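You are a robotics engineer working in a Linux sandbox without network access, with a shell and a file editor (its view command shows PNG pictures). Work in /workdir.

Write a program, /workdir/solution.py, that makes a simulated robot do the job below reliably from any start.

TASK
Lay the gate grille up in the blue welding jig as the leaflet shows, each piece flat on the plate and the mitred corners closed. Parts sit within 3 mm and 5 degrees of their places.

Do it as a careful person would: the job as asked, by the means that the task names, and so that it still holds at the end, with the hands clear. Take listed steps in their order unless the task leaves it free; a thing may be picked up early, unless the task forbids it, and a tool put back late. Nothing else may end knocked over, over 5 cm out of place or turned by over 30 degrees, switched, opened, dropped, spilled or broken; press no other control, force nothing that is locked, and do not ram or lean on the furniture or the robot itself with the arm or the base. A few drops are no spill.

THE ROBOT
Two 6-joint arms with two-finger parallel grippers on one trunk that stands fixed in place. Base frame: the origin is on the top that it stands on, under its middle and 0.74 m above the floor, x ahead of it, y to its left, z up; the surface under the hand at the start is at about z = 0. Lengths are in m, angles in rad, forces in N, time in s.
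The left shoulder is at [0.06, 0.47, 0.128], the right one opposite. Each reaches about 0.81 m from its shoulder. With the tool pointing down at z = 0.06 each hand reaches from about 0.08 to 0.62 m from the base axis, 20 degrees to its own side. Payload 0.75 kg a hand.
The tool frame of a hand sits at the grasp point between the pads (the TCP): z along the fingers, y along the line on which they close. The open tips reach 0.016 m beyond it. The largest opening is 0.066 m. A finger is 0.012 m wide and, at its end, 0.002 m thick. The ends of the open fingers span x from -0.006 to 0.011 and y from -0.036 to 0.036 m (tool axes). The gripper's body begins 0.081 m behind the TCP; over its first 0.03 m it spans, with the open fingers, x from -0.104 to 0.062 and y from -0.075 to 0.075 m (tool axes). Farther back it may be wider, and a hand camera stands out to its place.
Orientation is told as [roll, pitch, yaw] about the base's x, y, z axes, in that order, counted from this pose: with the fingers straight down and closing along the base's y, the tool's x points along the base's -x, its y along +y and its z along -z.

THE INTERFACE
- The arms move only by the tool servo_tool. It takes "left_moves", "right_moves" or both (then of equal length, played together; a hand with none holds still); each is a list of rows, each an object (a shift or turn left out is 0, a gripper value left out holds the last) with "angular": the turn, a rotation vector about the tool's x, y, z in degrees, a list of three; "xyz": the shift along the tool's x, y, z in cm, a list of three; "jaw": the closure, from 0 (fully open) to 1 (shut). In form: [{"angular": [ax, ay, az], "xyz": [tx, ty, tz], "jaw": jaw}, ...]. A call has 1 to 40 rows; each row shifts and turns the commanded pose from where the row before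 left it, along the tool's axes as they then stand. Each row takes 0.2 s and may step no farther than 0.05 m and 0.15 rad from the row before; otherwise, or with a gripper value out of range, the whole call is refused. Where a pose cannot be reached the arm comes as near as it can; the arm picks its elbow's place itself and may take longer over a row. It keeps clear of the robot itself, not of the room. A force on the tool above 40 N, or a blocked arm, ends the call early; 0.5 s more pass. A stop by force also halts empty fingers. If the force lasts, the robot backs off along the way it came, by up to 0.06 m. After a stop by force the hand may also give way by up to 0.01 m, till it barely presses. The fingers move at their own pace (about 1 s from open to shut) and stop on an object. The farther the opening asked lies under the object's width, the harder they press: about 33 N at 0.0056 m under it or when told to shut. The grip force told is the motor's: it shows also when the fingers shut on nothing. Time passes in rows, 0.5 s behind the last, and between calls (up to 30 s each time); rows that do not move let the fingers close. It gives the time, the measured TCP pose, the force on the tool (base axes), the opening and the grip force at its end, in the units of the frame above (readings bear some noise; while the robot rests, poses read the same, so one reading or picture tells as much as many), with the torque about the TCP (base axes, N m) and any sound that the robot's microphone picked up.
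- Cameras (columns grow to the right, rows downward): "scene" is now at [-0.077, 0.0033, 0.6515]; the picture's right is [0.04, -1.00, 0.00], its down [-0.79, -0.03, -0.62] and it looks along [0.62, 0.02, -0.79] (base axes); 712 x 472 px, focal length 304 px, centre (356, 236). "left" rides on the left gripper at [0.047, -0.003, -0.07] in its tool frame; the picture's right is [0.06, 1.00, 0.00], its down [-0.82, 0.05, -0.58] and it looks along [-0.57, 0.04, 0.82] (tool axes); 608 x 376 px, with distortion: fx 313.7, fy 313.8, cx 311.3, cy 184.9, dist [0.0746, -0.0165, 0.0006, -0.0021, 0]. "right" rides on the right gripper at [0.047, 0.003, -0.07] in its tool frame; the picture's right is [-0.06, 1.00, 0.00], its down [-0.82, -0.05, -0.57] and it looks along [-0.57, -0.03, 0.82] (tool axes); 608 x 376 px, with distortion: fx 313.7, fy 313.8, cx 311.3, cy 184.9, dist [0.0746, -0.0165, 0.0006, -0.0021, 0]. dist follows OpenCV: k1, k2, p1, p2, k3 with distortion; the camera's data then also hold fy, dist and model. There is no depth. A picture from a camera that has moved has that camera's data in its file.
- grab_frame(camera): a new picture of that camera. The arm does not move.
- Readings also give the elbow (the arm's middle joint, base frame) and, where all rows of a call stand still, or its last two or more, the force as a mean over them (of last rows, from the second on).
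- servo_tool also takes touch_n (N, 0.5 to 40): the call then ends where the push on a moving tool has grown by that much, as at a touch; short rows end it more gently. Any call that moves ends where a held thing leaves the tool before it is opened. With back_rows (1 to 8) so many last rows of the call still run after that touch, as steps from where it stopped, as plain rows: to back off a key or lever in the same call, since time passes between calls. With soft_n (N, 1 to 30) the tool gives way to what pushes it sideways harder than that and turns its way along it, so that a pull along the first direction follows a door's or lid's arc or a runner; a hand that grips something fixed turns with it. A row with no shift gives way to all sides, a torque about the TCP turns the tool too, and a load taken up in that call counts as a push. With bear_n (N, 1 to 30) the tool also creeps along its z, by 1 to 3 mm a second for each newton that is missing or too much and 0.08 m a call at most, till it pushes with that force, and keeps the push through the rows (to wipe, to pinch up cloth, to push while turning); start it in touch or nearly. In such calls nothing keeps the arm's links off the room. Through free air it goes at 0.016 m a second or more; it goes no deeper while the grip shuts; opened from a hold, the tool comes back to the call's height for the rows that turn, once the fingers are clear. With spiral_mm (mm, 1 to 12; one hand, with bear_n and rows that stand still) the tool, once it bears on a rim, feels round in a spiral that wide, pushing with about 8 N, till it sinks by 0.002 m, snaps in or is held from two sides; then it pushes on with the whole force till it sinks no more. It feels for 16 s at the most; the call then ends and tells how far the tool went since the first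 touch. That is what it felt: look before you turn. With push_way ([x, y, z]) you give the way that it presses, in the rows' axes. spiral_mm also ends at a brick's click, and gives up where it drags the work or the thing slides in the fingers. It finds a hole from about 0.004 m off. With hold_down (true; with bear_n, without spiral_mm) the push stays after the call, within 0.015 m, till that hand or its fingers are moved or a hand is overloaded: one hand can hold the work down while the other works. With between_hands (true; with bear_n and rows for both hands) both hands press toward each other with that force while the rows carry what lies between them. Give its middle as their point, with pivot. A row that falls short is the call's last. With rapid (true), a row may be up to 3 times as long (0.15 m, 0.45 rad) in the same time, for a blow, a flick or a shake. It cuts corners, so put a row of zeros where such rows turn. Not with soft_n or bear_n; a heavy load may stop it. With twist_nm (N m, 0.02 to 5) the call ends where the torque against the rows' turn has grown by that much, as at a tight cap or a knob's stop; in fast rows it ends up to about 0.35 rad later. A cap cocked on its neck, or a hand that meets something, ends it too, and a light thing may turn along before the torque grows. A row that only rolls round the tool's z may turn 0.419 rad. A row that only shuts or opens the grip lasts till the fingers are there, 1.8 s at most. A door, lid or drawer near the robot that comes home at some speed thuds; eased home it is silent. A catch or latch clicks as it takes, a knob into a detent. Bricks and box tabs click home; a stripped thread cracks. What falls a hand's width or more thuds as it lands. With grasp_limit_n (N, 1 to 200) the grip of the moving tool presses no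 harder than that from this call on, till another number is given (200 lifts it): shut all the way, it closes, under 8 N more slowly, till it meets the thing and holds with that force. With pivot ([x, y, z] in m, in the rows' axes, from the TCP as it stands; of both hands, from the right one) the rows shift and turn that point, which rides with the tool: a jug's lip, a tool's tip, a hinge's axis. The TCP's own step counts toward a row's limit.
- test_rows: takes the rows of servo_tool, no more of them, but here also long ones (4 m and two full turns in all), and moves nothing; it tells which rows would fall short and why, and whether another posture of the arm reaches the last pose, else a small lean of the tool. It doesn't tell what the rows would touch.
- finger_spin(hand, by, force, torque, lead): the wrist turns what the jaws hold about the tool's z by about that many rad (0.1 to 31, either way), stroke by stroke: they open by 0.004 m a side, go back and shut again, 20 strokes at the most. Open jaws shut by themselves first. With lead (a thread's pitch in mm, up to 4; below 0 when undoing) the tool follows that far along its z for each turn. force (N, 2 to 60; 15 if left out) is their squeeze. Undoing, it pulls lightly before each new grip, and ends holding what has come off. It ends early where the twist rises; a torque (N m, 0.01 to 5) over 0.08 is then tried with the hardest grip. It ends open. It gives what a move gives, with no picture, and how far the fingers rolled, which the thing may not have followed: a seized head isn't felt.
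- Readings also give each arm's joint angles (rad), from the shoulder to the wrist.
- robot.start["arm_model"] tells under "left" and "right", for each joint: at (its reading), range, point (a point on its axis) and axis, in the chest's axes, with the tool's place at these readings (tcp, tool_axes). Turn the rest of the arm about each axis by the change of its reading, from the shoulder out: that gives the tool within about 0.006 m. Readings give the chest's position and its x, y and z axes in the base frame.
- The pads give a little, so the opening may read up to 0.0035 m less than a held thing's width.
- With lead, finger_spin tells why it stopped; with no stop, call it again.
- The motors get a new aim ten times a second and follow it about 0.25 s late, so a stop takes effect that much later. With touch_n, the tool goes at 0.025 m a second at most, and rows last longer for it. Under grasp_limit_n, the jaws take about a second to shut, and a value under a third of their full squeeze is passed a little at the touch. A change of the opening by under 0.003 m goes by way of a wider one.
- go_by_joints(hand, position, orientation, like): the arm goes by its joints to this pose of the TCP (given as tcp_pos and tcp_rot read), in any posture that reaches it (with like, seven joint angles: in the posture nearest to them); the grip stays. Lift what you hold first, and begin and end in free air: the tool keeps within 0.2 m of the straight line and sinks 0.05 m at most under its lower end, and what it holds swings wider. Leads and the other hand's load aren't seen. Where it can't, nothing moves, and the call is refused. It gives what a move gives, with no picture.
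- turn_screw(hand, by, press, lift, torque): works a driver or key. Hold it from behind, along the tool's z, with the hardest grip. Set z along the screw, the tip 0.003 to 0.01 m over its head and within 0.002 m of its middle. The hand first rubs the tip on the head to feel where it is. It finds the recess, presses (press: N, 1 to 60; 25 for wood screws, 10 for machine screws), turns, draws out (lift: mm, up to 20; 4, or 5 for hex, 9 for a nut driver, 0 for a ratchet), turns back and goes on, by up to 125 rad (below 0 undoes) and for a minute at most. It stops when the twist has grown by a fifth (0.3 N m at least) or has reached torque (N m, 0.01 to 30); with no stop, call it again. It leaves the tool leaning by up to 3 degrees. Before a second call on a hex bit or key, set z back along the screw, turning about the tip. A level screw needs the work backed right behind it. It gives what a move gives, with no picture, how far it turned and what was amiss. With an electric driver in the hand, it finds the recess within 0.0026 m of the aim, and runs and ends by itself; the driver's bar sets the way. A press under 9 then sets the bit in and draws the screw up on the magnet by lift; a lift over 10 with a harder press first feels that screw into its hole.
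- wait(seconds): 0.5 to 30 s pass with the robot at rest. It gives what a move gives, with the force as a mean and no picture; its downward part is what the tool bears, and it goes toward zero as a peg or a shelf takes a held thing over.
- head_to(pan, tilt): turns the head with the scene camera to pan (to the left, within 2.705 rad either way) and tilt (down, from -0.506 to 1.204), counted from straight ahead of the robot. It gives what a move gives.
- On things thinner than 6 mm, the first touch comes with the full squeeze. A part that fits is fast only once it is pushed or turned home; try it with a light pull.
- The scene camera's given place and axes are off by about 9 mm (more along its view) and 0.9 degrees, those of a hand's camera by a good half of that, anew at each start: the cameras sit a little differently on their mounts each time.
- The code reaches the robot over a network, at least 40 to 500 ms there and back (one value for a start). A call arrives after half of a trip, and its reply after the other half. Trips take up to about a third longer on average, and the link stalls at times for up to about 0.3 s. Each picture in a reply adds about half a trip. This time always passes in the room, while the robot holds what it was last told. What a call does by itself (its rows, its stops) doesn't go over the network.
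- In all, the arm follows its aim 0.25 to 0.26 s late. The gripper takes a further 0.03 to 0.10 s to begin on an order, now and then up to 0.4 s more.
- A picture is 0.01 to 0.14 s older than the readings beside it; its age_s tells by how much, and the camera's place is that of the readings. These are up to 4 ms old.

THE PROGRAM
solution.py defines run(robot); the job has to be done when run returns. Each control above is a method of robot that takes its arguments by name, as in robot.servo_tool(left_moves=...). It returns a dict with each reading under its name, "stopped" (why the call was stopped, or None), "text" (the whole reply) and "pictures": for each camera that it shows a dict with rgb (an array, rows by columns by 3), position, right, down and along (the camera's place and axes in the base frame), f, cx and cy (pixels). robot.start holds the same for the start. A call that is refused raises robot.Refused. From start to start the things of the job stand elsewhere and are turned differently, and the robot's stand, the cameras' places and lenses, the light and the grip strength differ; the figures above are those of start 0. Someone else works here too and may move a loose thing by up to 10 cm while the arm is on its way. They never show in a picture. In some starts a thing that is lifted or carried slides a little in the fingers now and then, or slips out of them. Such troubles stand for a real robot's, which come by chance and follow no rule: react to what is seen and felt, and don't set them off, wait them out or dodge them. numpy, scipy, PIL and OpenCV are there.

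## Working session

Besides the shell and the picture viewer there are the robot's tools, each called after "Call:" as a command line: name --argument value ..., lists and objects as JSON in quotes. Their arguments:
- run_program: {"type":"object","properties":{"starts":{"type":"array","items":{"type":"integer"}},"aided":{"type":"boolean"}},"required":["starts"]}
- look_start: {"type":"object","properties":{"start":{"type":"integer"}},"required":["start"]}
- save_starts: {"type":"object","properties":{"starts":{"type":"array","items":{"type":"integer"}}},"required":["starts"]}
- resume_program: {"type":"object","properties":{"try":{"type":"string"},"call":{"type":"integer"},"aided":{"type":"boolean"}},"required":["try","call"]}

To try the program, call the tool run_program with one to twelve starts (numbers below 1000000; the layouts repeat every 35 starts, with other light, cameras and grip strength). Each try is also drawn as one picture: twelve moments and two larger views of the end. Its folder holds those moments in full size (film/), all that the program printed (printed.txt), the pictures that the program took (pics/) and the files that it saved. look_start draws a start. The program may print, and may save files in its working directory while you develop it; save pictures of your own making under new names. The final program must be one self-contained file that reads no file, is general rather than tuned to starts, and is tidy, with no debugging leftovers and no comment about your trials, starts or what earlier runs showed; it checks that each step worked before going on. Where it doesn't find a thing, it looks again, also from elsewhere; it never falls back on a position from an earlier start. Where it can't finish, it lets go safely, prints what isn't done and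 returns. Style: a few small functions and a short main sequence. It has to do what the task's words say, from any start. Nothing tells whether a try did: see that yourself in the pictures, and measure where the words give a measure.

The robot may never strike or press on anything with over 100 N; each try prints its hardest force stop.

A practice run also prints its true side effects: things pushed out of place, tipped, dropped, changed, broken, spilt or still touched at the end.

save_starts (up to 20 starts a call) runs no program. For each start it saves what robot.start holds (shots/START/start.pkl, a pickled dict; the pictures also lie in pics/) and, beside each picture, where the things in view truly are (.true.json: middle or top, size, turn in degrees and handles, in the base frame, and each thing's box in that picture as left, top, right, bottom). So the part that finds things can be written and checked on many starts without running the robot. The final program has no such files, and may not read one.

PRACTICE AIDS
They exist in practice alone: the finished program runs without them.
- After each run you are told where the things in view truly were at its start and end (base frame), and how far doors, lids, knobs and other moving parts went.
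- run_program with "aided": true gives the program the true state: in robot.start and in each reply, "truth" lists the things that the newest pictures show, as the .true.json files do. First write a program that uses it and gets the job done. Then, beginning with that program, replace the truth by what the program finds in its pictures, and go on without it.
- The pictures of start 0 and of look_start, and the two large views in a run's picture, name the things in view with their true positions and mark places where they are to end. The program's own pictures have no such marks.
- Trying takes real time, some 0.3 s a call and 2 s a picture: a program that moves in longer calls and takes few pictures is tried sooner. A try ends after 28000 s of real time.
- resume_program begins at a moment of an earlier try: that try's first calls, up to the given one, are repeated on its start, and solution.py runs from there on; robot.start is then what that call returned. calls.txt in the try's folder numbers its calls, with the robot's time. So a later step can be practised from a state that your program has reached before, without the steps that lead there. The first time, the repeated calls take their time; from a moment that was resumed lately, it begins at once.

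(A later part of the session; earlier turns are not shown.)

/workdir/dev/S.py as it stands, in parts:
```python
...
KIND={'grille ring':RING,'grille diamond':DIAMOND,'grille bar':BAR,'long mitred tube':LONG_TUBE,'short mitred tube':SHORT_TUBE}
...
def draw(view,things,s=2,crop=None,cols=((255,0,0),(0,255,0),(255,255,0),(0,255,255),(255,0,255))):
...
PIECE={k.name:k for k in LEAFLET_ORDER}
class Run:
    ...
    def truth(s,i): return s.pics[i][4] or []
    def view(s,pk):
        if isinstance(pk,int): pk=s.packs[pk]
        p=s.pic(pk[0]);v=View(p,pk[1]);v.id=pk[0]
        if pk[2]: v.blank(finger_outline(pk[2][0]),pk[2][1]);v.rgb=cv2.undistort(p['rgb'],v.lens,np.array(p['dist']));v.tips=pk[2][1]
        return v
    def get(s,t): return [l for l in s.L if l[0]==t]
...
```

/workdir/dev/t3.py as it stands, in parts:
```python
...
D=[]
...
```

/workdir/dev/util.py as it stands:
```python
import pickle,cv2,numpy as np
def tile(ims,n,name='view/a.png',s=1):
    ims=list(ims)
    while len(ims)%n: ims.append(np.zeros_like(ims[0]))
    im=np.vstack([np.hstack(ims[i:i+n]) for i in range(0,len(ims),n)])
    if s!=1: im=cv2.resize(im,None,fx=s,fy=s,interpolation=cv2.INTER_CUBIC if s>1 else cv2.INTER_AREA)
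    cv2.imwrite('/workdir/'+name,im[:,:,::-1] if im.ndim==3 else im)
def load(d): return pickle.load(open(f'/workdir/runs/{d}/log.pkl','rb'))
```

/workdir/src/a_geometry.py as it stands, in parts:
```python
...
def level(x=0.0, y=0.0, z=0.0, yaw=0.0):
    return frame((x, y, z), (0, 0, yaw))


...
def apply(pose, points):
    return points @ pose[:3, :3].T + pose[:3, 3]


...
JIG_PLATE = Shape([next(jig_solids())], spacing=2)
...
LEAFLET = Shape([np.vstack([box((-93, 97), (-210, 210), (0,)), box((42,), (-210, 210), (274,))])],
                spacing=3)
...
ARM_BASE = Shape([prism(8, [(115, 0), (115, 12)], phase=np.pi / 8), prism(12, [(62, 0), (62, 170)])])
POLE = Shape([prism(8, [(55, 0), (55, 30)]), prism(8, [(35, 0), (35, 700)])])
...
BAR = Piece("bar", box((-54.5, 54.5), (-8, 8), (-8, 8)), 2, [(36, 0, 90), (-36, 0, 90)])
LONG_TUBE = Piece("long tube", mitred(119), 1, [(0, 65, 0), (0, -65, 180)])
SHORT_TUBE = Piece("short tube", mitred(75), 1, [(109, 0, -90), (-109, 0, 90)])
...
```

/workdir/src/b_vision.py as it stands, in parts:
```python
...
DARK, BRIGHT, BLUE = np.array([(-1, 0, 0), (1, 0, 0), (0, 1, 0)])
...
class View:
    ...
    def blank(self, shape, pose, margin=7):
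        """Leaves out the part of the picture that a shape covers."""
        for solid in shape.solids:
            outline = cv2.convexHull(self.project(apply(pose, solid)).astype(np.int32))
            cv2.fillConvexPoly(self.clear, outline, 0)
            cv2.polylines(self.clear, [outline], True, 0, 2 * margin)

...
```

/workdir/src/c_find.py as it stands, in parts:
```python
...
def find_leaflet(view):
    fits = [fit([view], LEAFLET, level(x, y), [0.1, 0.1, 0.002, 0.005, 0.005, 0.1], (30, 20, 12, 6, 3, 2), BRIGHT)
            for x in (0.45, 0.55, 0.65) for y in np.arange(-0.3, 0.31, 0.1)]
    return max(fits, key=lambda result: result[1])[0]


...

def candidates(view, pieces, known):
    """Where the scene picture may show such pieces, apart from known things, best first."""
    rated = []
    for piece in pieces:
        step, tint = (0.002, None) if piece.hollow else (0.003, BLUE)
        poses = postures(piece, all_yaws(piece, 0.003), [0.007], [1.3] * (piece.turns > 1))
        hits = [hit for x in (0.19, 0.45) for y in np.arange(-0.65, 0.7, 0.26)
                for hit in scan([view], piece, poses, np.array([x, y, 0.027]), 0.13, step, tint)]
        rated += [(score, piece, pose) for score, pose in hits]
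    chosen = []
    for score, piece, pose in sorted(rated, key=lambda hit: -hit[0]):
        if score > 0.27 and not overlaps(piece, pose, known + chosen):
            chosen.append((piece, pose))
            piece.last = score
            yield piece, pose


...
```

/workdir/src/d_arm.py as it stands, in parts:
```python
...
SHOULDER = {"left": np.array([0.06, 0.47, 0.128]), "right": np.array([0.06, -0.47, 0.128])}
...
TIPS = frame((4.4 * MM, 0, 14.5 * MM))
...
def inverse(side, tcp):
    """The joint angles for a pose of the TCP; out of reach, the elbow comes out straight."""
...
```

Call:
run_program --starts '[85,94,98,87,90,96,101,71]' --aided true

```text
start 85: the program ran to its end; ended at 53 s after 21 calls; force stops 0; side effects: none; picture: runs/011_start85/film.png
truly, at the start (base frame, m): blue welding jig middle [0.335, 0.21, 0.012], turned -90.0 degrees; grille ring middle [0.178, -0.015, 0.01], turned -95.0 degrees; grille ring middle [0.297, -0.033, 0.025], turned 16.0 degrees; grille ring middle [0.481, -0.102, 0.01], turned -40.0 degrees; grille ring middle [0.168, 0.076, 0.01], turned 45.0 degrees; grille diamond middle [0.18, -0.18, 0.01], turned 2.0 degrees; grille diamond middle [0.391, -0.159, 0.025], turned 98.0 degrees; grille bar middle [0.38, -0.254, 0.008], turned -162.0 degrees; grille bar middle [0.245, -0.238, 0.008], turned -6.0 degrees; long mitred tube middle [0.18, 0.546, 0.01], turned -85.0 degrees; long mitred tube middle [0.318, 0.576, 0.025], turned 90.0 degrees; short mitred tube middle [0.358, 0.512, 0.025], turned -89.0 degrees; short mitred tube middle [0.469, 0.533, 0.019], turned 57.0 degrees; tube board middle [0.331, 0.511, 0.008], turned -89.0 degrees; leaflet middle [0.55, 0.21, 0.133],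 turned -90.0 degrees; ring board middle [0.333, -0.074, 0.008], turned -91.0 degrees
truly, at the end (base frame, m): blue welding jig middle [0.335, 0.21, 0.012], turned -90.0 degrees; grille ring middle [0.178, -0.015, 0.01], turned -95.0 degrees; grille ring middle [0.297, -0.033, 0.025], turned 16.0 degrees; grille ring middle [0.481, -0.102, 0.01], turned -40.0 degrees; grille ring middle [0.168, 0.076, 0.01], turned 45.0 degrees; grille diamond middle [0.18, -0.18, 0.01], turned 2.0 degrees; grille diamond middle [0.391, -0.159, 0.025], turned 98.0 degrees; grille bar middle [0.38, -0.254, 0.008], turned -162.0 degrees; grille bar middle [0.245, -0.238, 0.008], turned -6.0 degrees; long mitred tube middle [0.18, 0.546, 0.01], turned -85.0 degrees; long mitred tube middle [0.318, 0.576, 0.025], turned 90.0 degrees; short mitred tube middle [0.358, 0.512, 0.025], turned -89.0 degrees; short mitred tube middle [0.469, 0.533, 0.019], turned 57.0 degrees; leaflet middle [0.55, 0.21, 0.133], turned -90.0 degrees; ring board middle [0.333, -0.074, 0.008], turned -91.0 degrees; tube board middle [0.331, 0.511, 0.008], turned -89.0 degrees
^
  File "solution.py", line 882, in main
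    for arm in bench.arms: calibrate(bench, arm)
                           ~~~~~~~~~^^^^^^^^^^^^
  File "solution.py", line 782, in calibrate
    views.append(look_at(bench, arm, bench.jig[None, :3, 3] + shift * near, distance, views))
                 ~~~~~~~^^^^^^^^^^^^^^^^^^^^^^^^^^^^^^^^^^^^^^^^^^^^^^^^^^^^^^^^^^^^^^^^^^^^
  File "solution.py", line 756, in look_at
    raise Trouble("no place to look from")
<run_path>.Trouble: no place to look from

start 94: the program ran to its end; ended at 415 s after 173 calls; force stops 0; side effects: none; picture: runs/011_start94/film.png
truly, at the start (base frame, m): blue welding jig middle [0.285, 0.06, 0.012], turned -90.0 degrees; grille ring middle [0.129, -0.004, 0.01], turned -166.0 degrees; grille ring middle [0.217, -0.399, 0.01], turned 158.0 degrees; grille ring middle [0.248, -0.125, 0.025], turned 167.0 degrees; grille ring middle [0.354, -0.312, 0.025], turned -138.0 degrees; grille diamond middle [0.243, -0.304, 0.025], turned -33.0 degrees; grille diamond middle [0.133, -0.324, 0.01], turned 83.0 degrees; grille bar middle [0.108, -0.187, 0.008], turned -174.0 degrees; grille bar middle [0.459, -0.259, 0.008], turned 20.0 degrees; long mitred tube middle [0.114, 0.347, 0.02], turned -175.0 degrees; long mitred tube middle [0.258, 0.355, 0.025], turned -90.0 degrees; short mitred tube middle [0.312, 0.355, 0.025], turned -90.0 degrees; short mitred tube middle [0.427, 0.348, 0.02], turned 142.0 degrees; leaflet middle [0.5, 0.06, 0.133], turned -90.0 degrees; tube board middle [0.285, 0.355, 0.008], turned -90.0 degrees; ring board middle [0.285, -0.235, 0.008], turned -90.0 degrees
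truly, at the end (base frame, m): blue welding jig middle [0.285, 0.06, 0.012], turned -90.0 degrees; grille ring middle [0.129, -0.004, 0.01], turned -166.0 degrees; grille ring middle [0.217, -0.399, 0.01], turned 158.0 degrees; grille ring middle [0.248, -0.125, 0.025], turned 167.0 degrees; grille ring middle [0.354, -0.312, 0.025], turned -138.0 degrees; grille diamond middle [0.243, -0.304, 0.025], turned -33.0 degrees; grille diamond middle [0.058, -0.277, 0.01], turned 83.0 degrees; grille bar middle [0.108, -0.187, 0.008], turned -174.0 degrees; grille bar middle [0.459, -0.259, 0.008], turned 20.0 degrees; long mitred tube middle [0.114, 0.347, 0.02], turned -175.0 degrees; long mitred tube middle [0.258, 0.355, 0.025], turned -90.0 degrees; short mitred tube middle [0.312, 0.355, 0.025], turned -90.0 degrees; short mitred tube middle [0.427, 0.348, 0.02], turned 142.0 degrees; ring board middle [0.285, -0.235, 0.008], turned -90.0 degrees; tube board middle [0.285, 0.355, 0.008], turned -90.0 degrees
27, in take_stock
    inspect(bench, missing(bench, group), piece, guess)
    ~~~~~~~^^^^^^^^^^^^^^^^^^^^^^^^^^^^^^^^^^^^^^^^^^^^
  File "solution.py", line 804, in inspect
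    views.append(look_at(bench, arm, apply(guess, piece.points), 0.14 + 0.5 * piece.length, views))
                 ~~~~~~~^^^^^^^^^^^^^^^^^^^^^^^^^^^^^^^^^^^^^^^^^^^^^^^^^^^^^^^^^^^^^^^^^^^^^^^^^^
  File "solution.py", line 756, in look_at
    raise Trouble("no place to look from")
<run_path>.Trouble: no place to look from

start 98: the program ran to its end; ended at 452 s after 168 calls; force stops 0; side effects: none; picture: runs/011_start98/film.png
truly, at the start (base frame, m): blue welding jig middle [0.294, 0.108, 0.012], turned 87.0 degrees; grille ring middle [0.258, -0.145, 0.025], turned -178.0 degrees; grille ring middle [0.48, -0.183, 0.01], turned -89.0 degrees; grille ring middle [0.183, -0.322, 0.01], turned 6.0 degrees; grille ring middle [0.178, -0.175, 0.01], turned 105.0 degrees; grille diamond middle [0.312, -0.33, 0.018], turned 89.0 degrees; grille diamond middle [0.341, -0.187, 0.025], turned -156.0 degrees; grille bar middle [0.42, -0.115, 0.023], turned -90.0 degrees; grille bar middle [0.209, -0.251, 0.019], turned 23.0 degrees; long mitred tube middle [0.254, 0.405, 0.025], turned -90.0 degrees; long mitred tube middle [0.308, 0.405, 0.025], turned -90.0 degrees; short mitred tube middle [0.181, 0.413, 0.01], turned -100.0 degrees; short mitred tube middle [0.477, 0.363, 0.02], turned 0.0 degrees; ring board middle [0.335, -0.185, 0.008], turned -90.0 degrees; leaflet middle [0.55, 0.11, 0.133], turned -90.0 degrees; tube board middle [0.335, 0.405, 0.008], turned -90.0 degrees
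truly, at the end (base frame, m): blue welding jig middle [0.294, 0.108, 0.012], turned 87.0 degrees; grille ring middle [0.258, -0.145, 0.025], turned -178.0 degrees; grille ring middle [0.48, -0.183, 0.01], turned -89.0 degrees; grille ring middle [0.183, -0.322, 0.01], turned 6.0 degrees; grille ring middle [0.178, -0.175, 0.01], turned 105.0 degrees; grille diamond middle [0.312, -0.33, 0.018], turned 89.0 degrees; grille diamond middle [0.341, -0.187, 0.025], turned -156.0 degrees; grille bar middle [0.42, -0.115, 0.023], turned -90.0 degrees; grille bar middle [0.209, -0.251, 0.019], turned 23.0 degrees; long mitred tube middle [0.254, 0.405, 0.025], turned -90.0 degrees; long mitred tube middle [0.308, 0.405, 0.025], turned -90.0 degrees; short mitred tube middle [0.181, 0.413, 0.01], turned -100.0 degrees; short mitred tube middle [0.477, 0.363, 0.02], turned 0.0 degrees; ring board middle [0.335, -0.185, 0.008], turned -90.0 degrees; leaflet middle [0.55, 0.11, 0.133], turned -90.0 degrees; tube board middle [0.335, 0.405, 0.008], turned -90.0 degrees
451.6 11 0

start 87: the program ran to its end; ended at 342 s after 122 calls; force stops 0; side effects: none; picture: runs/011_start87/film.png
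truly, at the start (base frame, m): blue welding jig middle [0.335, 0.01, 0.012], turned -90.0 degrees; grille ring middle [0.354, -0.279, 0.025], turned -4.0 degrees; grille ring middle [0.248, -0.379, 0.025], turned 37.0 degrees; grille ring middle [0.176, -0.184, 0.01], turned -77.0 degrees; grille ring middle [0.443, -0.421, 0.018], turned 166.0 degrees; grille diamond middle [0.198, -0.081, 0.01], turned -147.0 degrees; grille diamond middle [0.389, -0.191, 0.025], turned 174.0 degrees; grille bar middle [0.343, -0.469, 0.008], turned -167.0 degrees; grille bar middle [0.163, -0.288, 0.008], turned -85.0 degrees; long mitred tube middle [0.268, 0.289, 0.025], turned -87.0 degrees; long mitred tube middle [0.18, 0.224, 0.01], turned -103.0 degrees; short mitred tube middle [0.509, 0.298, 0.01], turned -131.0 degrees; short mitred tube middle [0.351, 0.309, 0.025], turned 128.0 degrees; tube board middle [0.335, 0.305, 0.008], turned -90.0 degrees; leaflet middle [0.55, 0.01, 0.133], turned -90.0 degrees; ring board middle [0.335, -0.285, 0.008], turned -90.0 degrees
truly, at the end (base frame, m): blue welding jig middle [0.335, 0.01, 0.012], turned -90.0 degrees; grille ring middle [0.354, -0.279, 0.025], turned -4.0 degrees; grille ring middle [0.248, -0.379, 0.025], turned 37.0 degrees; grille ring middle [0.176, -0.184, 0.01], turned -77.0 degrees; grille ring middle [0.443, -0.421, 0.018], turned 166.0 degrees; grille diamond middle [0.198, -0.081, 0.01], turned -147.0 degrees; grille diamond middle [0.389, -0.191, 0.025], turned 174.0 degrees; grille bar middle [0.343, -0.469, 0.008], turned -167.0 degrees; grille bar middle [0.163, -0.288, 0.008], turned -85.0 degrees; long mitred tube middle [0.268, 0.289, 0.025], turned -87.0 degrees; long mitred tube middle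 [0.18, 0.224, 0.01], turned -103.0 degrees; short mitred tube middle [0.509, 0.298, 0.01], turned -131.0 degrees; short mitred tube middle [0.351, 0.309, 0.025], turned 128.0 degrees; ring board middle [0.335, -0.285, 0.008], turned -90.0 degrees; leaflet middle [0.55, 0.01, 0.133], turned -90.0 degrees
341.6 12 0

start 90: the program ran to its end; ended at 324 s after 133 calls; force stops 0; side effects: none; picture: runs/011_start90/film.png
truly, at the start (base frame, m): blue welding jig middle [0.335, -0.04, 0.012], turned -90.0 degrees; grille ring middle [0.385, -0.505, 0.01], turned -103.0 degrees; grille ring middle [0.189, -0.383, 0.01], turned 68.0 degrees; grille ring middle [0.268, -0.477, 0.02], turned -132.0 degrees; grille ring middle [0.389, -0.332, 0.025], turned -3.0 degrees; grille diamond middle [0.386, -0.432, 0.025], turned 37.0 degrees; grille diamond middle [0.494, -0.439, 0.01], turned -177.0 degrees; grille bar middle [0.185, -0.208, 0.008], turned -116.0 degrees; grille bar middle [0.486, -0.344, 0.008], turned 62.0 degrees; long mitred tube middle [0.18, 0.277, 0.01], turned 102.0 degrees; long mitred tube middle [0.308, 0.255, 0.025], turned -90.0 degrees; short mitred tube middle [0.362, 0.255, 0.025], turned -90.0 degrees; short mitred tube middle [0.476, 0.318, 0.019], turned 50.0 degrees; leaflet middle [0.55, -0.04, 0.133], turned -90.0 degrees; tube board middle [0.335, 0.255, 0.008], turned -90.0 degrees; ring board middle [0.335, -0.335, 0.008], turned -90.0 degrees
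truly, at the end (base frame, m): blue welding jig middle [0.335, -0.04, 0.012], turned -90.0 degrees; grille ring middle [0.385, -0.505, 0.01], turned -103.0 degrees; grille ring middle [0.189, -0.383, 0.01], turned 68.0 degrees; grille ring middle [0.268, -0.477, 0.02], turned -132.0 degrees; grille ring middle [0.389, -0.332, 0.025], turned -3.0 degrees; grille diamond middle [0.386, -0.432, 0.025], turned 37.0 degrees; grille diamond middle [0.494, -0.439, 0.01], turned -177.0 degrees; grille bar middle [0.185, -0.208, 0.008], turned -116.0 degrees; grille bar middle [0.486, -0.344, 0.008], turned 62.0 degrees; long mitred tube middle [0.18, 0.277, 0.01], turned 102.0 degrees; long mitred tube middle [0.308, 0.255, 0.025], turned -90.0 degrees; short mitred tube middle [0.362, 0.255, 0.025], turned -90.0 degrees; short mitred tube middle [0.476, 0.318, 0.019], turned 50.0 degrees; ring board middle [0.335, -0.335, 0.008], turned -90.0 degrees
323.2 12 1

start 96: the program ran to its end; ended at 372 s after 136 calls; force stops 0; side effects: none; picture: runs/011_start96/film.png
truly, at the start (base frame, m): blue welding jig middle [0.335, 0.01, 0.012], turned -90.0 degrees; grille ring middle [0.191, -0.105, 0.01], turned 76.0 degrees; grille ring middle [0.311, -0.351, 0.025], turned -165.0 degrees; grille ring middle [0.161, -0.015, 0.01], turned -114.0 degrees; grille ring middle [0.23, -0.414, 0.019], turned 67.0 degrees; grille diamond middle [0.288, -0.197, 0.025], turned 65.0 degrees; grille diamond middle [0.187, -0.267, 0.01], turned 31.0 degrees; grille bar middle [0.456, -0.346, 0.02], turned 22.0 degrees; grille bar middle [0.345, -0.466, 0.008], turned -129.0 degrees; long mitred tube middle [0.186, 0.325, 0.01], turned 96.0 degrees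; long mitred tube middle [0.408, 0.418, 0.025], turned 2.0 degrees; short mitred tube middle [0.314, 0.31, 0.025], turned -107.0 degrees; short mitred tube middle [0.413, 0.259, 0.025], turned 104.0 degrees; tube board middle [0.33, 0.315, 0.008], turned -88.0 degrees; leaflet middle [0.55, 0.01, 0.133], turned -90.0 degrees; ring board middle [0.335, -0.285, 0.008], turned -90.0 degrees
truly, at the end (base frame, m): blue welding jig middle [0.335, 0.01, 0.012], turned -90.0 degrees; grille ring middle [0.191, -0.105, 0.01], turned 76.0 degrees; grille ring middle [0.311, -0.351, 0.025], turned -165.0 degrees; grille ring middle [0.161, -0.015, 0.01], turned -114.0 degrees; grille ring middle [0.23, -0.414, 0.019], turned 67.0 degrees; grille diamond middle [0.288, -0.197, 0.025], turned 65.0 degrees; grille diamond middle [0.187, -0.267, 0.01], turned 31.0 degrees; grille bar middle [0.456, -0.346, 0.02], turned 22.0 degrees; grille bar middle [0.345, -0.466, 0.008], turned -129.0 degrees; long mitred tube middle [0.186, 0.325, 0.01], turned 96.0 degrees; long mitred tube middle [0.408, 0.418, 0.025], turned 2.0 degrees; short mitred tube middle [0.314, 0.31, 0.025], turned -107.0 degrees; short mitred tube middle [0.413, 0.259, 0.025], turned 104.0 degrees; ring board middle [0.335, -0.285, 0.008], turned -90.0 degrees
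371.9 12 0

start 101: the program ran to its end; ended at 372 s after 157 calls; force stops 0; side effects: none; picture: runs/011_start101/film.png
truly, at the start (base frame, m): 
truly, at the end (base frame, m): blue welding jig middle [0.283, -0.005, 0.012], turned 176.0 degrees; grille ring middle [0.191, -0.361, 0.01], turned -21.0 degrees; grille ring middle [0.195, -0.163, 0.01], turned -1.0 degrees; grille ring middle [0.172, -0.248, 0.01], turned -89.0 degrees; grille ring middle [0.325, -0.468, 0.01], turned -60.0 degrees; grille diamond middle [0.506, -0.391, 0.01], turned 157.0 degrees; grille bar middle [0.392, -0.23, 0.023], turned -132.0 degrees; long mitred tube middle [0.36, 0.29, 0.025], turned -89.0 degrees; long mitred tube middle [0.193, 0.319, 0.021], turned 157.0 degrees; short mitred tube middle [0.5, 0.322, 0.01], turned -102.0 degrees; short mitred tube middle [0.435, 0.344, 0.025], turned 101.0 degrees; ring board middle [0.335, -0.285, 0.008], turned -90.0 degrees; leaflet middle [0.55, 0.01, 0.133], turned -90.0 degrees
371.5 11 0

start 71: the program ran to its end; ended at 464 s after 166 calls; force stops 0; side effects: none; picture: runs/011_start71/film.png
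truly, at the start (base frame, m): blue welding jig middle [0.335, 0.11, 0.012], turned -90.0 degrees; grille ring middle [0.24, -0.116, 0.025], turned 163.0 degrees; grille ring middle [0.238, -0.214, 0.025], turned -4.0 degrees; grille ring middle [0.165, 0.035, 0.01], turned 72.0 degrees; grille ring middle [0.352, -0.337, 0.018], turned -98.0 degrees; grille diamond middle [0.168, -0.111, 0.01], turned -161.0 degrees; grille diamond middle [0.276, -0.358, 0.01], turned 2.0 degrees; grille bar middle [0.4, -0.216, 0.023], turned 168.0 degrees; grille bar middle [0.471, -0.324, 0.008], turned 29.0 degrees; long mitred tube middle [0.217, 0.414, 0.023], turned -112.0 degrees; long mitred tube middle [0.306, 0.414, 0.025], turned -91.0 degrees; short mitred tube middle [0.51, 0.417, 0.017], turned -6.0 degrees; short mitred tube middle [0.497, 0.367, 0.018], turned -2.0 degrees; ring board middle [0.335, -0.185, 0.008], turned -90.0 degrees; leaflet middle [0.55, 0.11, 0.133], turned -90.0 degrees; tube board middle [0.333, 0.414, 0.008], turned -91.0 degrees
truly, at the end (base frame, m): blue welding jig middle [0.335, 0.11, 0.012], turned -90.0 degrees; grille ring middle [0.24, -0.116, 0.025], turned 163.0 degrees; grille ring middle [0.238, -0.214, 0.025], turned -4.0 degrees; grille ring middle [0.165, 0.035, 0.01], turned 72.0 degrees; grille ring middle [0.352, -0.337, 0.018], turned -98.0 degrees; grille diamond middle [0.168, -0.111, 0.01], turned -161.0 degrees; grille diamond middle [0.276, -0.358, 0.01], turned 2.0 degrees; grille bar middle [0.4, -0.216, 0.023], turned 168.0 degrees; grille bar middle [0.471, -0.324, 0.008], turned 29.0 degrees; long mitred tube middle [0.217, 0.414, 0.023], turned -112.0 degrees; long mitred tube middle [0.306, 0.414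, 0.025], turned -91.0 degrees; short mitred tube middle [0.51, 0.417, 0.017], turned -6.0 degrees; short mitred tube middle [0.497, 0.367, 0.018], turned -2.0 degrees; ring board middle [0.335, -0.185, 0.008], turned -90.0 degrees; tube board middle [0.333, 0.414, 0.008], turned -91.0 degrees; leaflet middle [0.55, 0.11, 0.133], turned -90.0 degrees
463.6 11 0
```

```bash
cd /workdir/dev; cat >> S.py <<'E'
def truth_frame(R,pairs):
    A=np.array([p[0] for p in pairs]);B=np.array([p[1] for p in pairs])
    o=least_squares(lambda x:(apply(level(x[0],x[1],0,x[2]),A)-B)[:,:2].ravel()*1000,np.zeros(3),loss='cauchy',f_scale=3);return level(o.x[0],o.x[1],0,o.x[2])
E
cat > t6.py <<'E'
from S import *
for d in sys.argv[1:]:
    R=Run(d);I=R.get('inspect');tr=R.truth([i for i,p in R.pics.items() if p[2]=='scene'][-1]);P=[t for t in tr if t['name'] in KIND]
    B=[max(l[4],key=lambda a:a[2]) for l in I];near=[min(P,key=lambda t:norm(b[1][:2,3]-t['centre'][:2])) for b in B]
    W=truth_frame(R,[(b[1][:3,3],t['centre']) for b,t in zip(B,near) if b[2]>.5]+[(R.jig[:3,3],tr[0]['centre'])]);out=[]
    for n,(l,b,t) in enumerate(zip(I,B,near)):
        T=W@b[1];e=(T[:3,3]-t['centre'])*1000;ti=np.degrees(np.arccos(min(1,abs(T[2,2]))));tt=min(t['tilt'],180-t['tilt'])
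        out.append('%d:'%n+'/'.join('%s%d'%(a[0][0],a[2]*100) for a in sorted(l[4],key=lambda a:-a[2]))+(' %d,%d,%d'%tuple(e.round())+(' t%d/%d'%(ti,tt) if abs(ti-tt)>2.5 else '') if norm(e)<20 and KIND[t['name']].name==b[0] else ' X%s%d'%(KIND[t['name']].name[0],norm(e))))
    print(d,' | '.join(out))
E
python3 t6.py 011_start{94,98,87,90,96,101,71}; grep -h '!!\|^cpu' ../runs/011*/notes.txt
```

```text
011_start94 0:s72/l35/b25 0,0,0 | 1:s73/l73/b26 0,1,-1 | 2:l26/b21 Xd51 | 3:b32/l25 Xd37 | 4:b66/l30 0,0,0 | 5:b30/l29 Xd44 | 6:l71/b28 0,0,0 | 7:l31/b27 Xr39 | 8:b57/l28 1,-1,0 | 9:l24 Xr35 | 10:l24 Xd82 | 11:d36 0,-1,1 t2/0 | 12:d66 0,-1,1 | 13:d26 Xr17 | 14:d25 Xr14 | 15:d19 Xl129 | 16:d13 Xd54 | 17:d41 8,-5,-7 t34/0 | 18:d23 Xr17 | 19:d13 Xr385 | 20:d28 Xd21
011_start98 0:l61/s32/b16 0,0,0 | 1:s66/l37/b19 0,1,0 | 2:l56/s26/b20 0,0,0 | 3:b61/s31 0,0,0 | 4:b32/s29 Xd35 | 5:s30/b23 Xs58 | 6:s27/b26 Xb210 | 7:b33/s30 Xd36 | 8:s34/b25 Xb138 | 9:s27/b26 Xl203 | 10:b35/s31 Xd38 | 11:s42/b27 Xb156 | 12:d69 0,0,1 | 13:d66 0,0,0 | 14:r63 0,-1,-1 | 15:r71 0,0,0 | 16:r63 0,-1,-2 | 17:r62 0,0,-1
011_start87 0:l66/s34/b18 1,1,1 | 1:b70/s43/l38 -1,-1,0 | 2:s62/l39/b19 1,1,0 | 3:l68/s40/b20 -1,1,1 | 4:b69/s43 2,-1,0 | 5:s69 1,0,1 | 6:d71 0,0,0 | 7:d68 -2,-1,0 | 8:r68 -1,0,-1 | 9:r75 1,1,1 | 10:r67 0,-1,0 | 11:r72 0,0,0
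011_start90 0:b69/l28/s26 0,0,-1 t3/0 | 1:l66/s35/b17 0,0,-1 | 2:s68/l42/b21 0,0,-1 | 3:l68/s59/b26 0,1,0 | 4:s64/b21 -1,2,-1 | 5:b35 Xd65 | 6:b29 Xb151 | 7:b77 2,-1,-1 | 8:d74 -1,0,-2 | 9:d66 0,0,-2 | 10:r66 1,-1,-1 | 11:r76 0,-1,-2 | 12:r73 -1,0,-3 | 13:r75 -1,0,-2
011_start96 0:b71/s40/l31 1,1,-1 t2/90 | 1:l76/b47/s41 2,0,1 | 2:l37/s35/b33 Xd31 | 3:l63/s43/b21 1,1,0 | 4:b34/s30 Xr144 | 5:s77/b24 0,0,1 | 6:s75/b31 0,0,0 | 7:b66 0,1,-1 | 8:d68 0,-1,-1 | 9:d67 -1,0,-1 | 10:r64 -1,-1,-2 | 11:r64 -2,-1,-1 | 12:r68 1,-1,-1 | 13:r63 0,0,-1
cpu 24
cpu 28
cpu 3
cpu 20
 279.6 c111 p33 !! test_rows None ["right hand would fall short: row 38 (row 38: the arm would meet the robot's body; short by 0.001 m and 0.07 rad; another posture of the arm reaches th"]
cpu 22
cpu 30
cpu 22
cpu 29Traceback (most recent call last):
  File "/workdir/dev/t6.py", line 4, in <module>
    B=[max(l[4],key=lambda a:a[2]) for l in I];near=[min(P,key=lambda t:norm(b[1][:2,3]-t['centre'][:2])) for b in B]
                                                     ~~~^^^^^^^^^^^^^^^^^^^^^^^^^^^^^^^^^^^^^^^^^^^^^^^^^
ValueError: min() iterable argument is empty
```

```bash
cd /workdir/dev; grep inspect ../runs/011_start{101,71}/notes.txt | cut -d' ' -f5- | sed 's/inspect//; s/cpu.*//; s/ tube//g' | tr '\n' '|' | tr -s ' '; cat > t7.py <<'E'
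from S import *
R=Run('011_start94');l=R.get('inspect')[1];ims=[]
for pk in l[3]: ims.append(draw(R.view(pk),[(PIECE[a[0]],a[1]) for a in l[4] if a[0][0]=='s'],1.5,(l[2][:3,3],800,400)))
for d in('98','71','101','94'):
    R=Run('011_start'+d);v=R.view([i for i,p in R.pics.items() if p[2]=='scene'][-1])
    B=[max(l[4],key=lambda a:a[2]) for l in R.get('inspect')]
    for p in SHOULDER.values(): v.blank(ARM_BASE,level(*p[:2]),2)
    ims.append(draw(v,[(PIECE[b[0]],b[1]) for b in B if b[2]>.5],1.5,([.27,.03,0],800,400)))
tile(ims,2)
E
python3 t7.py
```

```text
 long 0.31 short 0.28 bar 0.74 [ 482.1 -352.7 8.5] y87.1 t0.5 | long 0.44 short 0.76 bar 0.21 [514.5 315.3 10.6] y76.9 t0.4 | long 0.45 short 0.66 bar 0.19 [449.7 337.1 25.3] y-80.1 t0.4 | long 0.63 bar 0.29 [207. 314.5 21.1] y-23.2 t5.9 | long 0.69 bar 0.19 [374. 284.1 25.7] y90.3 t1.5 | bar 0.36 [ 425. -364.6 24.3] y177.0 t0.1 | bar 0.29 [203.6 -8.1 7.6] y118.9 t1.9 | bar 0.33 [250.9 18.2 22.9] y130.9 t18.4 | bar 0.26 [317.2 27.8 7.8] y78.2 t1.7 | bar 0.32 [ 406.7 -331.9 18.9] y177.6 t11.6 | bar 0.30 [ 410.1 -324.6 18.9] y31.9 t13.8 | bar 0.26 [255. 32. 18.8] y75.8 t13.1 | diamond 0.66 [ 386.6 -350.6 26.1] y15.1 t0.7 | diamond 0.71 [ 515.7 -398.1 11.2] y66.2 t2.4 | ring 0.64 [ 201.4 -366.6 10.6] y0.0 t1.7 | ring 0.64 [ 182.4 -253.5 9.4] y0.0 t2.0 | ring 0.69 [ 335.1 -474.4 9.6] y0.0 t2.5 | ring 0.68 [ 205.7 -168.4 9.1] y0.0 t2.1 | long 0.22 short 0.21 bar 0.61 [ 464.6 -326.7 7.6] y29.7 t0.9 | long 0.72 short 0.42 bar 0.25 [299.6 412.4 24.9] y89.1 t1.0 | long 0.70 short 0.43 bar 0.26 [210.6 410.9 22.7] y68.1 t14.0 | short 0.32 bar 0.66 [ 394. -218.4 23. ] y167.9 t1.0 | short 0.37 [288.4 -6. 17.3] y-47.9 t8.0 | short 0.83 [503.9 414.7 16.1] y174.7 t8.2 | short 0.35 [279.2 196.2 6.7] y-135.1 t6.6 | short 0.82 [504.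 415.4 16.1] y174.6 t8.7 | short 0.33 [ 307.6 -361.6 11.1] y8.7 t2.8 | short 0.32 [279.7 234.4 8. ] y-136.0 t2.0 | short 0.34 [277.6 19.6 8.9] y-45.8 t2.8 | short 0.37 [ 317.3 -338.8 25.9] y-176.0 t90.8 | diamond 0.76 [ 161. -112.6 10.9] y19.4 t0.8 | diamond 0.66 [ 269.5 -360.2 11.3] y91.9 t0.5 | ring 0.68 [158.6 33.7 8.7] y0.0 t0.9 | ring 0.75 [ 345.5 -340. 19.5] y0.1 t18.3 | ring 0.70 [ 233. -117.6 25.8] y0.0 t1.3 | ring 0.62 [ 231. -215.6 25.9] y-0.0 t0.2 |
```

View /workdir/view/a.png

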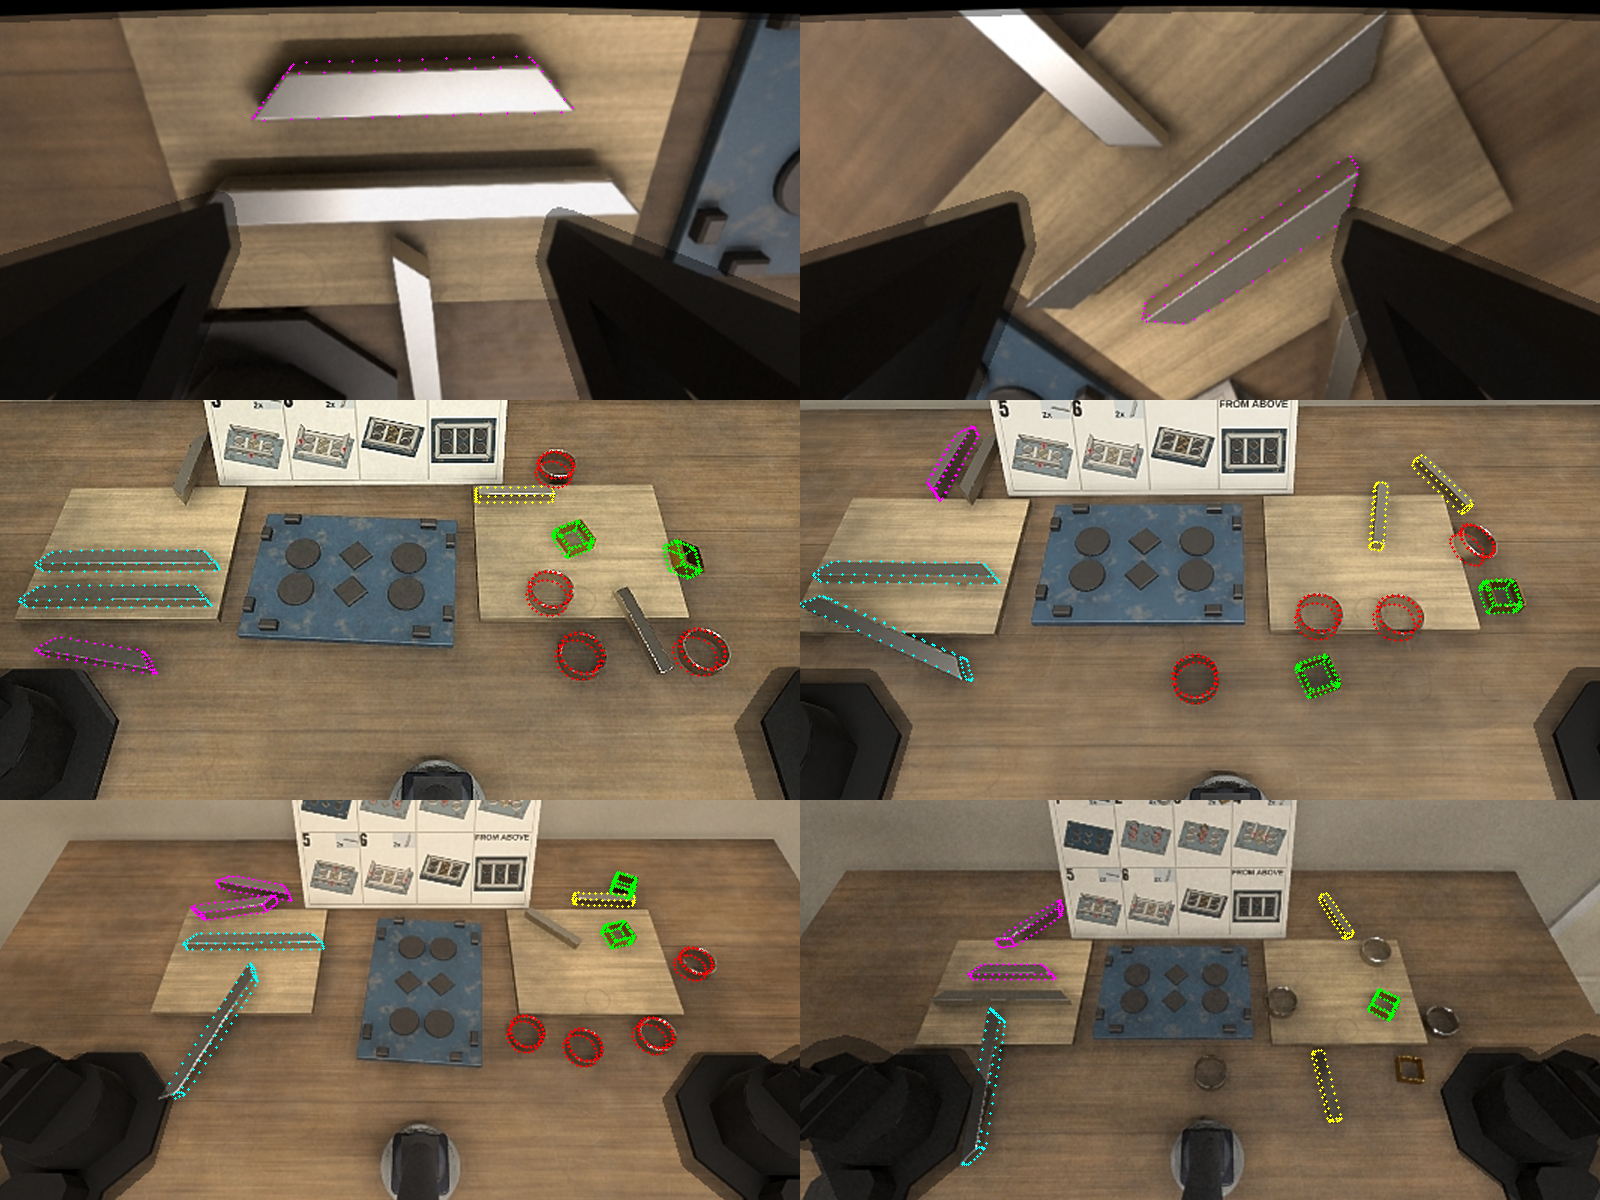

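```bash
cd /workdir/dev; cat > t4.py <<'E'
from S import *
X=[];Y=[];LE=[];ID=[]
for n,d in enumerate(sorted(glob.glob('../runs/011*'))):
  F=Run(d[8:]).get('follow')
  for h in SHOULDER:
    G=[l for l in F if l[1]==h]
    for a,l in zip(G[1:],G[2:]):
        q=inverse(h,l[4]@inv(TIPS));X.append([1,np.sin(q[1]),np.sin(q[1]+q[2]),(level(yaw=-q[0])@l[4])[0,2]]);Y.append((l[7]+a[5])*1000);LE.append(l[6]);ID.append(2*n+(h=='left'))
X,Y,LE,ID=map(np.array,(X,Y,LE,ID))
for j in range(6):
    A=np.c_[X,LE[:,j]];c=np.linalg.lstsq(A,Y[:,j])[0];r=Y[:,j]-A@c;m=np.array([r[ID==i].mean() for i in np.unique(ID)]);print(j,c,Y[:,j].mean().round(1),Y[:,j].std().round(1),r.std().round(1),m)
E
python3 t4.py
cd ../src; python3 - <<'E'
s=open('c_find.py').read()
s=s.replace("def candidates(view, pieces, known):","def candidates(view, pieces, tint, known):").replace("        step, tint = (0.002, None) if piece.hollow else (0.003, BLUE)\n","        step = 0.002 if piece.hollow else 0.003\n")
s=s.replace("for x in (0.19, 0.45) for y in np.arange(-0.65, 0.7, 0.26)","for x in (0.12, 0.45) for y in np.arange(-0.66, 0.7, 0.33)").replace("0.027]), 0.13, step","0.027]), 0.165, step")
open('c_find.py','w').write(s)
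E
cd ../dev; cat > t5.py <<'E'
from t3 import *
for d in '94 98 71 90 96'.split():
    R=Run('011_start'+d);i=[i for i,p in R.pics.items() if p[2]=='scene'][-1];v=R.view(i);tr=R.truth(i);W=level(*(np.array(tr[0]['centre'][:2])-R.jig[:2,3]));v.pose=W@v.pose;D.append((d,v,tr,W@R.jig,0))
for s,v,tr,J,B in D[int(sys.argv[1])::2]:
    t0=time.time();LF=find_leaflet(v);fur=[(JIG_PLATE,J),(LEAFLET,LF)]+[(ARM_BASE,level(*p[:2])) for p in SHOULDER.values()]
    P=[t for t in tr if t['name'] in KIND];fur+=[(KIND[t['name']],level(*t['centre'],np.radians(t['yaw']))) for t in P if KIND[t['name']].hollow]
    for sh,T in fur: v.blank(sh,T,2)
    out=[];grp=(LONG_TUBE,SHORT_TUBE,BAR)
    for tint in(None,BLUE):
      got=set();known=fur+[(POLE,level())]
      for k,T in itertools.islice(candidates(v,grp,tint,known),10):
        i=int(np.argmin([norm(T[:2,3]-t['centre'][:2]) for t in P]));d=norm(T[:2,3]-P[i]['centre'][:2]);kk=KIND[P[i]['name']]
        out.append('%s%d%s'%(k.name[0],k.last*100,'' if d<.02 and kk is k else '('+kk.name[0]+')' if d<kk.length/2 else 'X'))
        if d<kk.length/2 and kk in grp: got.add(i);known.append((kk,level(*P[i]['centre'],np.radians(P[i]['yaw']))))
        if len(got)==6: break
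      out.append('[%d] |'%len(got))
    print(s,'%.0fs'%(time.time()-t0),*out)
E
export OMP_NUM_THREADS=1; python3 t5.py 0 > o0 & python3 t5.py 1 > o1; wait; cat o0 o1
```

```text
0 [ 21.3  -0.1 -21.4  -6.7   0.2] 0.8 4.2 4.1 [-0.7 -1.7  1.8  1.9 -2.5 -0.4  1.1 -1.7  0.8  0.2 -1.4  1.5  0.1  0.6 -2.9]
1 [-22.3 -15.9  12.7  -7.2   2.5] -12.7 7.0 4.6 [ 1.5  1.8 -5.5 -1.5  0.8  0.3  2.7  1.3  0.   2.4  3.1 -2.1 -1.3 -0.7 -1. ]
2 [ 10.7  -2.1 -19.5  -1.1   0.6] -8.4 6.8 6.6 [-8.2 -1.7  1.6  4.6  0.3 -1.7 -1.3 -1.1  4.6  4.2 -4.8  2.4  3.1 -1.9  0.2]
3 [-5.8  0.9  5.3  2.  -1.6] -0.7 3.5 3.1 [ 0.7 -0.5 -0.7  0.1 -1.7 -0.  -0.5  3.4 -0.7 -1.2  0.9 -1.7 -1.3  1.1  0.1]
4 [-2.4  2.   3.5 -0.3 -1.4] 1.2 6.1 5.9 [ 6.4  0.8  2.9 -3.9  0.1  2.3 -1.8  0.4 -4.6 -7.1  3.8 -0.6 -2.2  2.7  1.3]
5 [ 6.7 -1.6 -6.2 -5.7  0.1] 0.4 5.3 5.3 [-5.   1.5  3.4 -0.1 -3.5  0.8 -2.8 -0.7 -0.   0.6  1.3  2.6  3.  -0.2 -1.8]
36 13s b62 l58 l51 b50(b) s48(s) b47(l) b45X s44X l44(s) [6] | b60 l52 l47 s43(b) s41X s41 s39 [6] |
45 13s s75 l70 l70 b67 l60(s) b59 [6] | l76 b70 s63 l56 s55(b) l47(s) [6] |
50 18s s76 l70 b61 b56 s53(b) l53(s) l49(l) [6] | l70 b67 s65 b58 s51 s50(l) [6] |
55 20s b83 s83 l76 l73 b68 s59(s) [6] | b84 l77 l68 s68 s63 b53 [6] |
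61 23s b77 l70 l69 s69 l59(l) l54(s) b54 [6] | b81 l78 l67 s58 s57 b56 [6] |
69 25s l66 s60 l60 s58 b52 b49 [6] | l66 l59 s57 s57 b51 b51 [6] |
98 31s l64 l62 s54 l53X l51 b45 s45 s45(b) s44(b) [6] | l63 s62 l62 b44 l39X s39 s38(b) [6] |
90 27s b84 s77 l70 b63 l63 l53X s52 [6] | b83 s69 l67 l61 s56 s44(b) [6] |
44 12s l78 s74 s73 b69 b65 b60X l55 [6] | s75 l74 s69 b67 b60 l60 [6] |
49 13s s61 l60 l59 b57 s54 b53 [6] | l65 l58 s56 b56 b53 s45 [6] |
52 20s l63 s63 s57 b55 b55 l48(s) l48 [6] | b60 s58 l55 b52 l52 s46 [6] |
57 21s s80 l78 b74 l74 b73 s71 [6] | b84 l83 s76 b73 s72 l70 [6] |
63 24s l57 l57 s45 l43 b42(s) l42X s42(b) b41 [6] | l57 l56 s51 b42 s39 b36 [6] |
94 24s s61 s60(l) l56 b53(l) l47X s47 b46 s45X b44 [6] | s50 l49 l49 s48 b48 b43 [6] |
71 30s l78 b74 l62 b61X s58 b54X b54(b) s51(s) b49X s48X [5] | l79 b74 s60(b) l59 s57 s50 [6] |
96 25s b73 s67 l58 l57 l49(s) s49X s49(l) s47X s46(l) s46X [5] | b75 l61 l54 s50 s46 b44 [6] |
```

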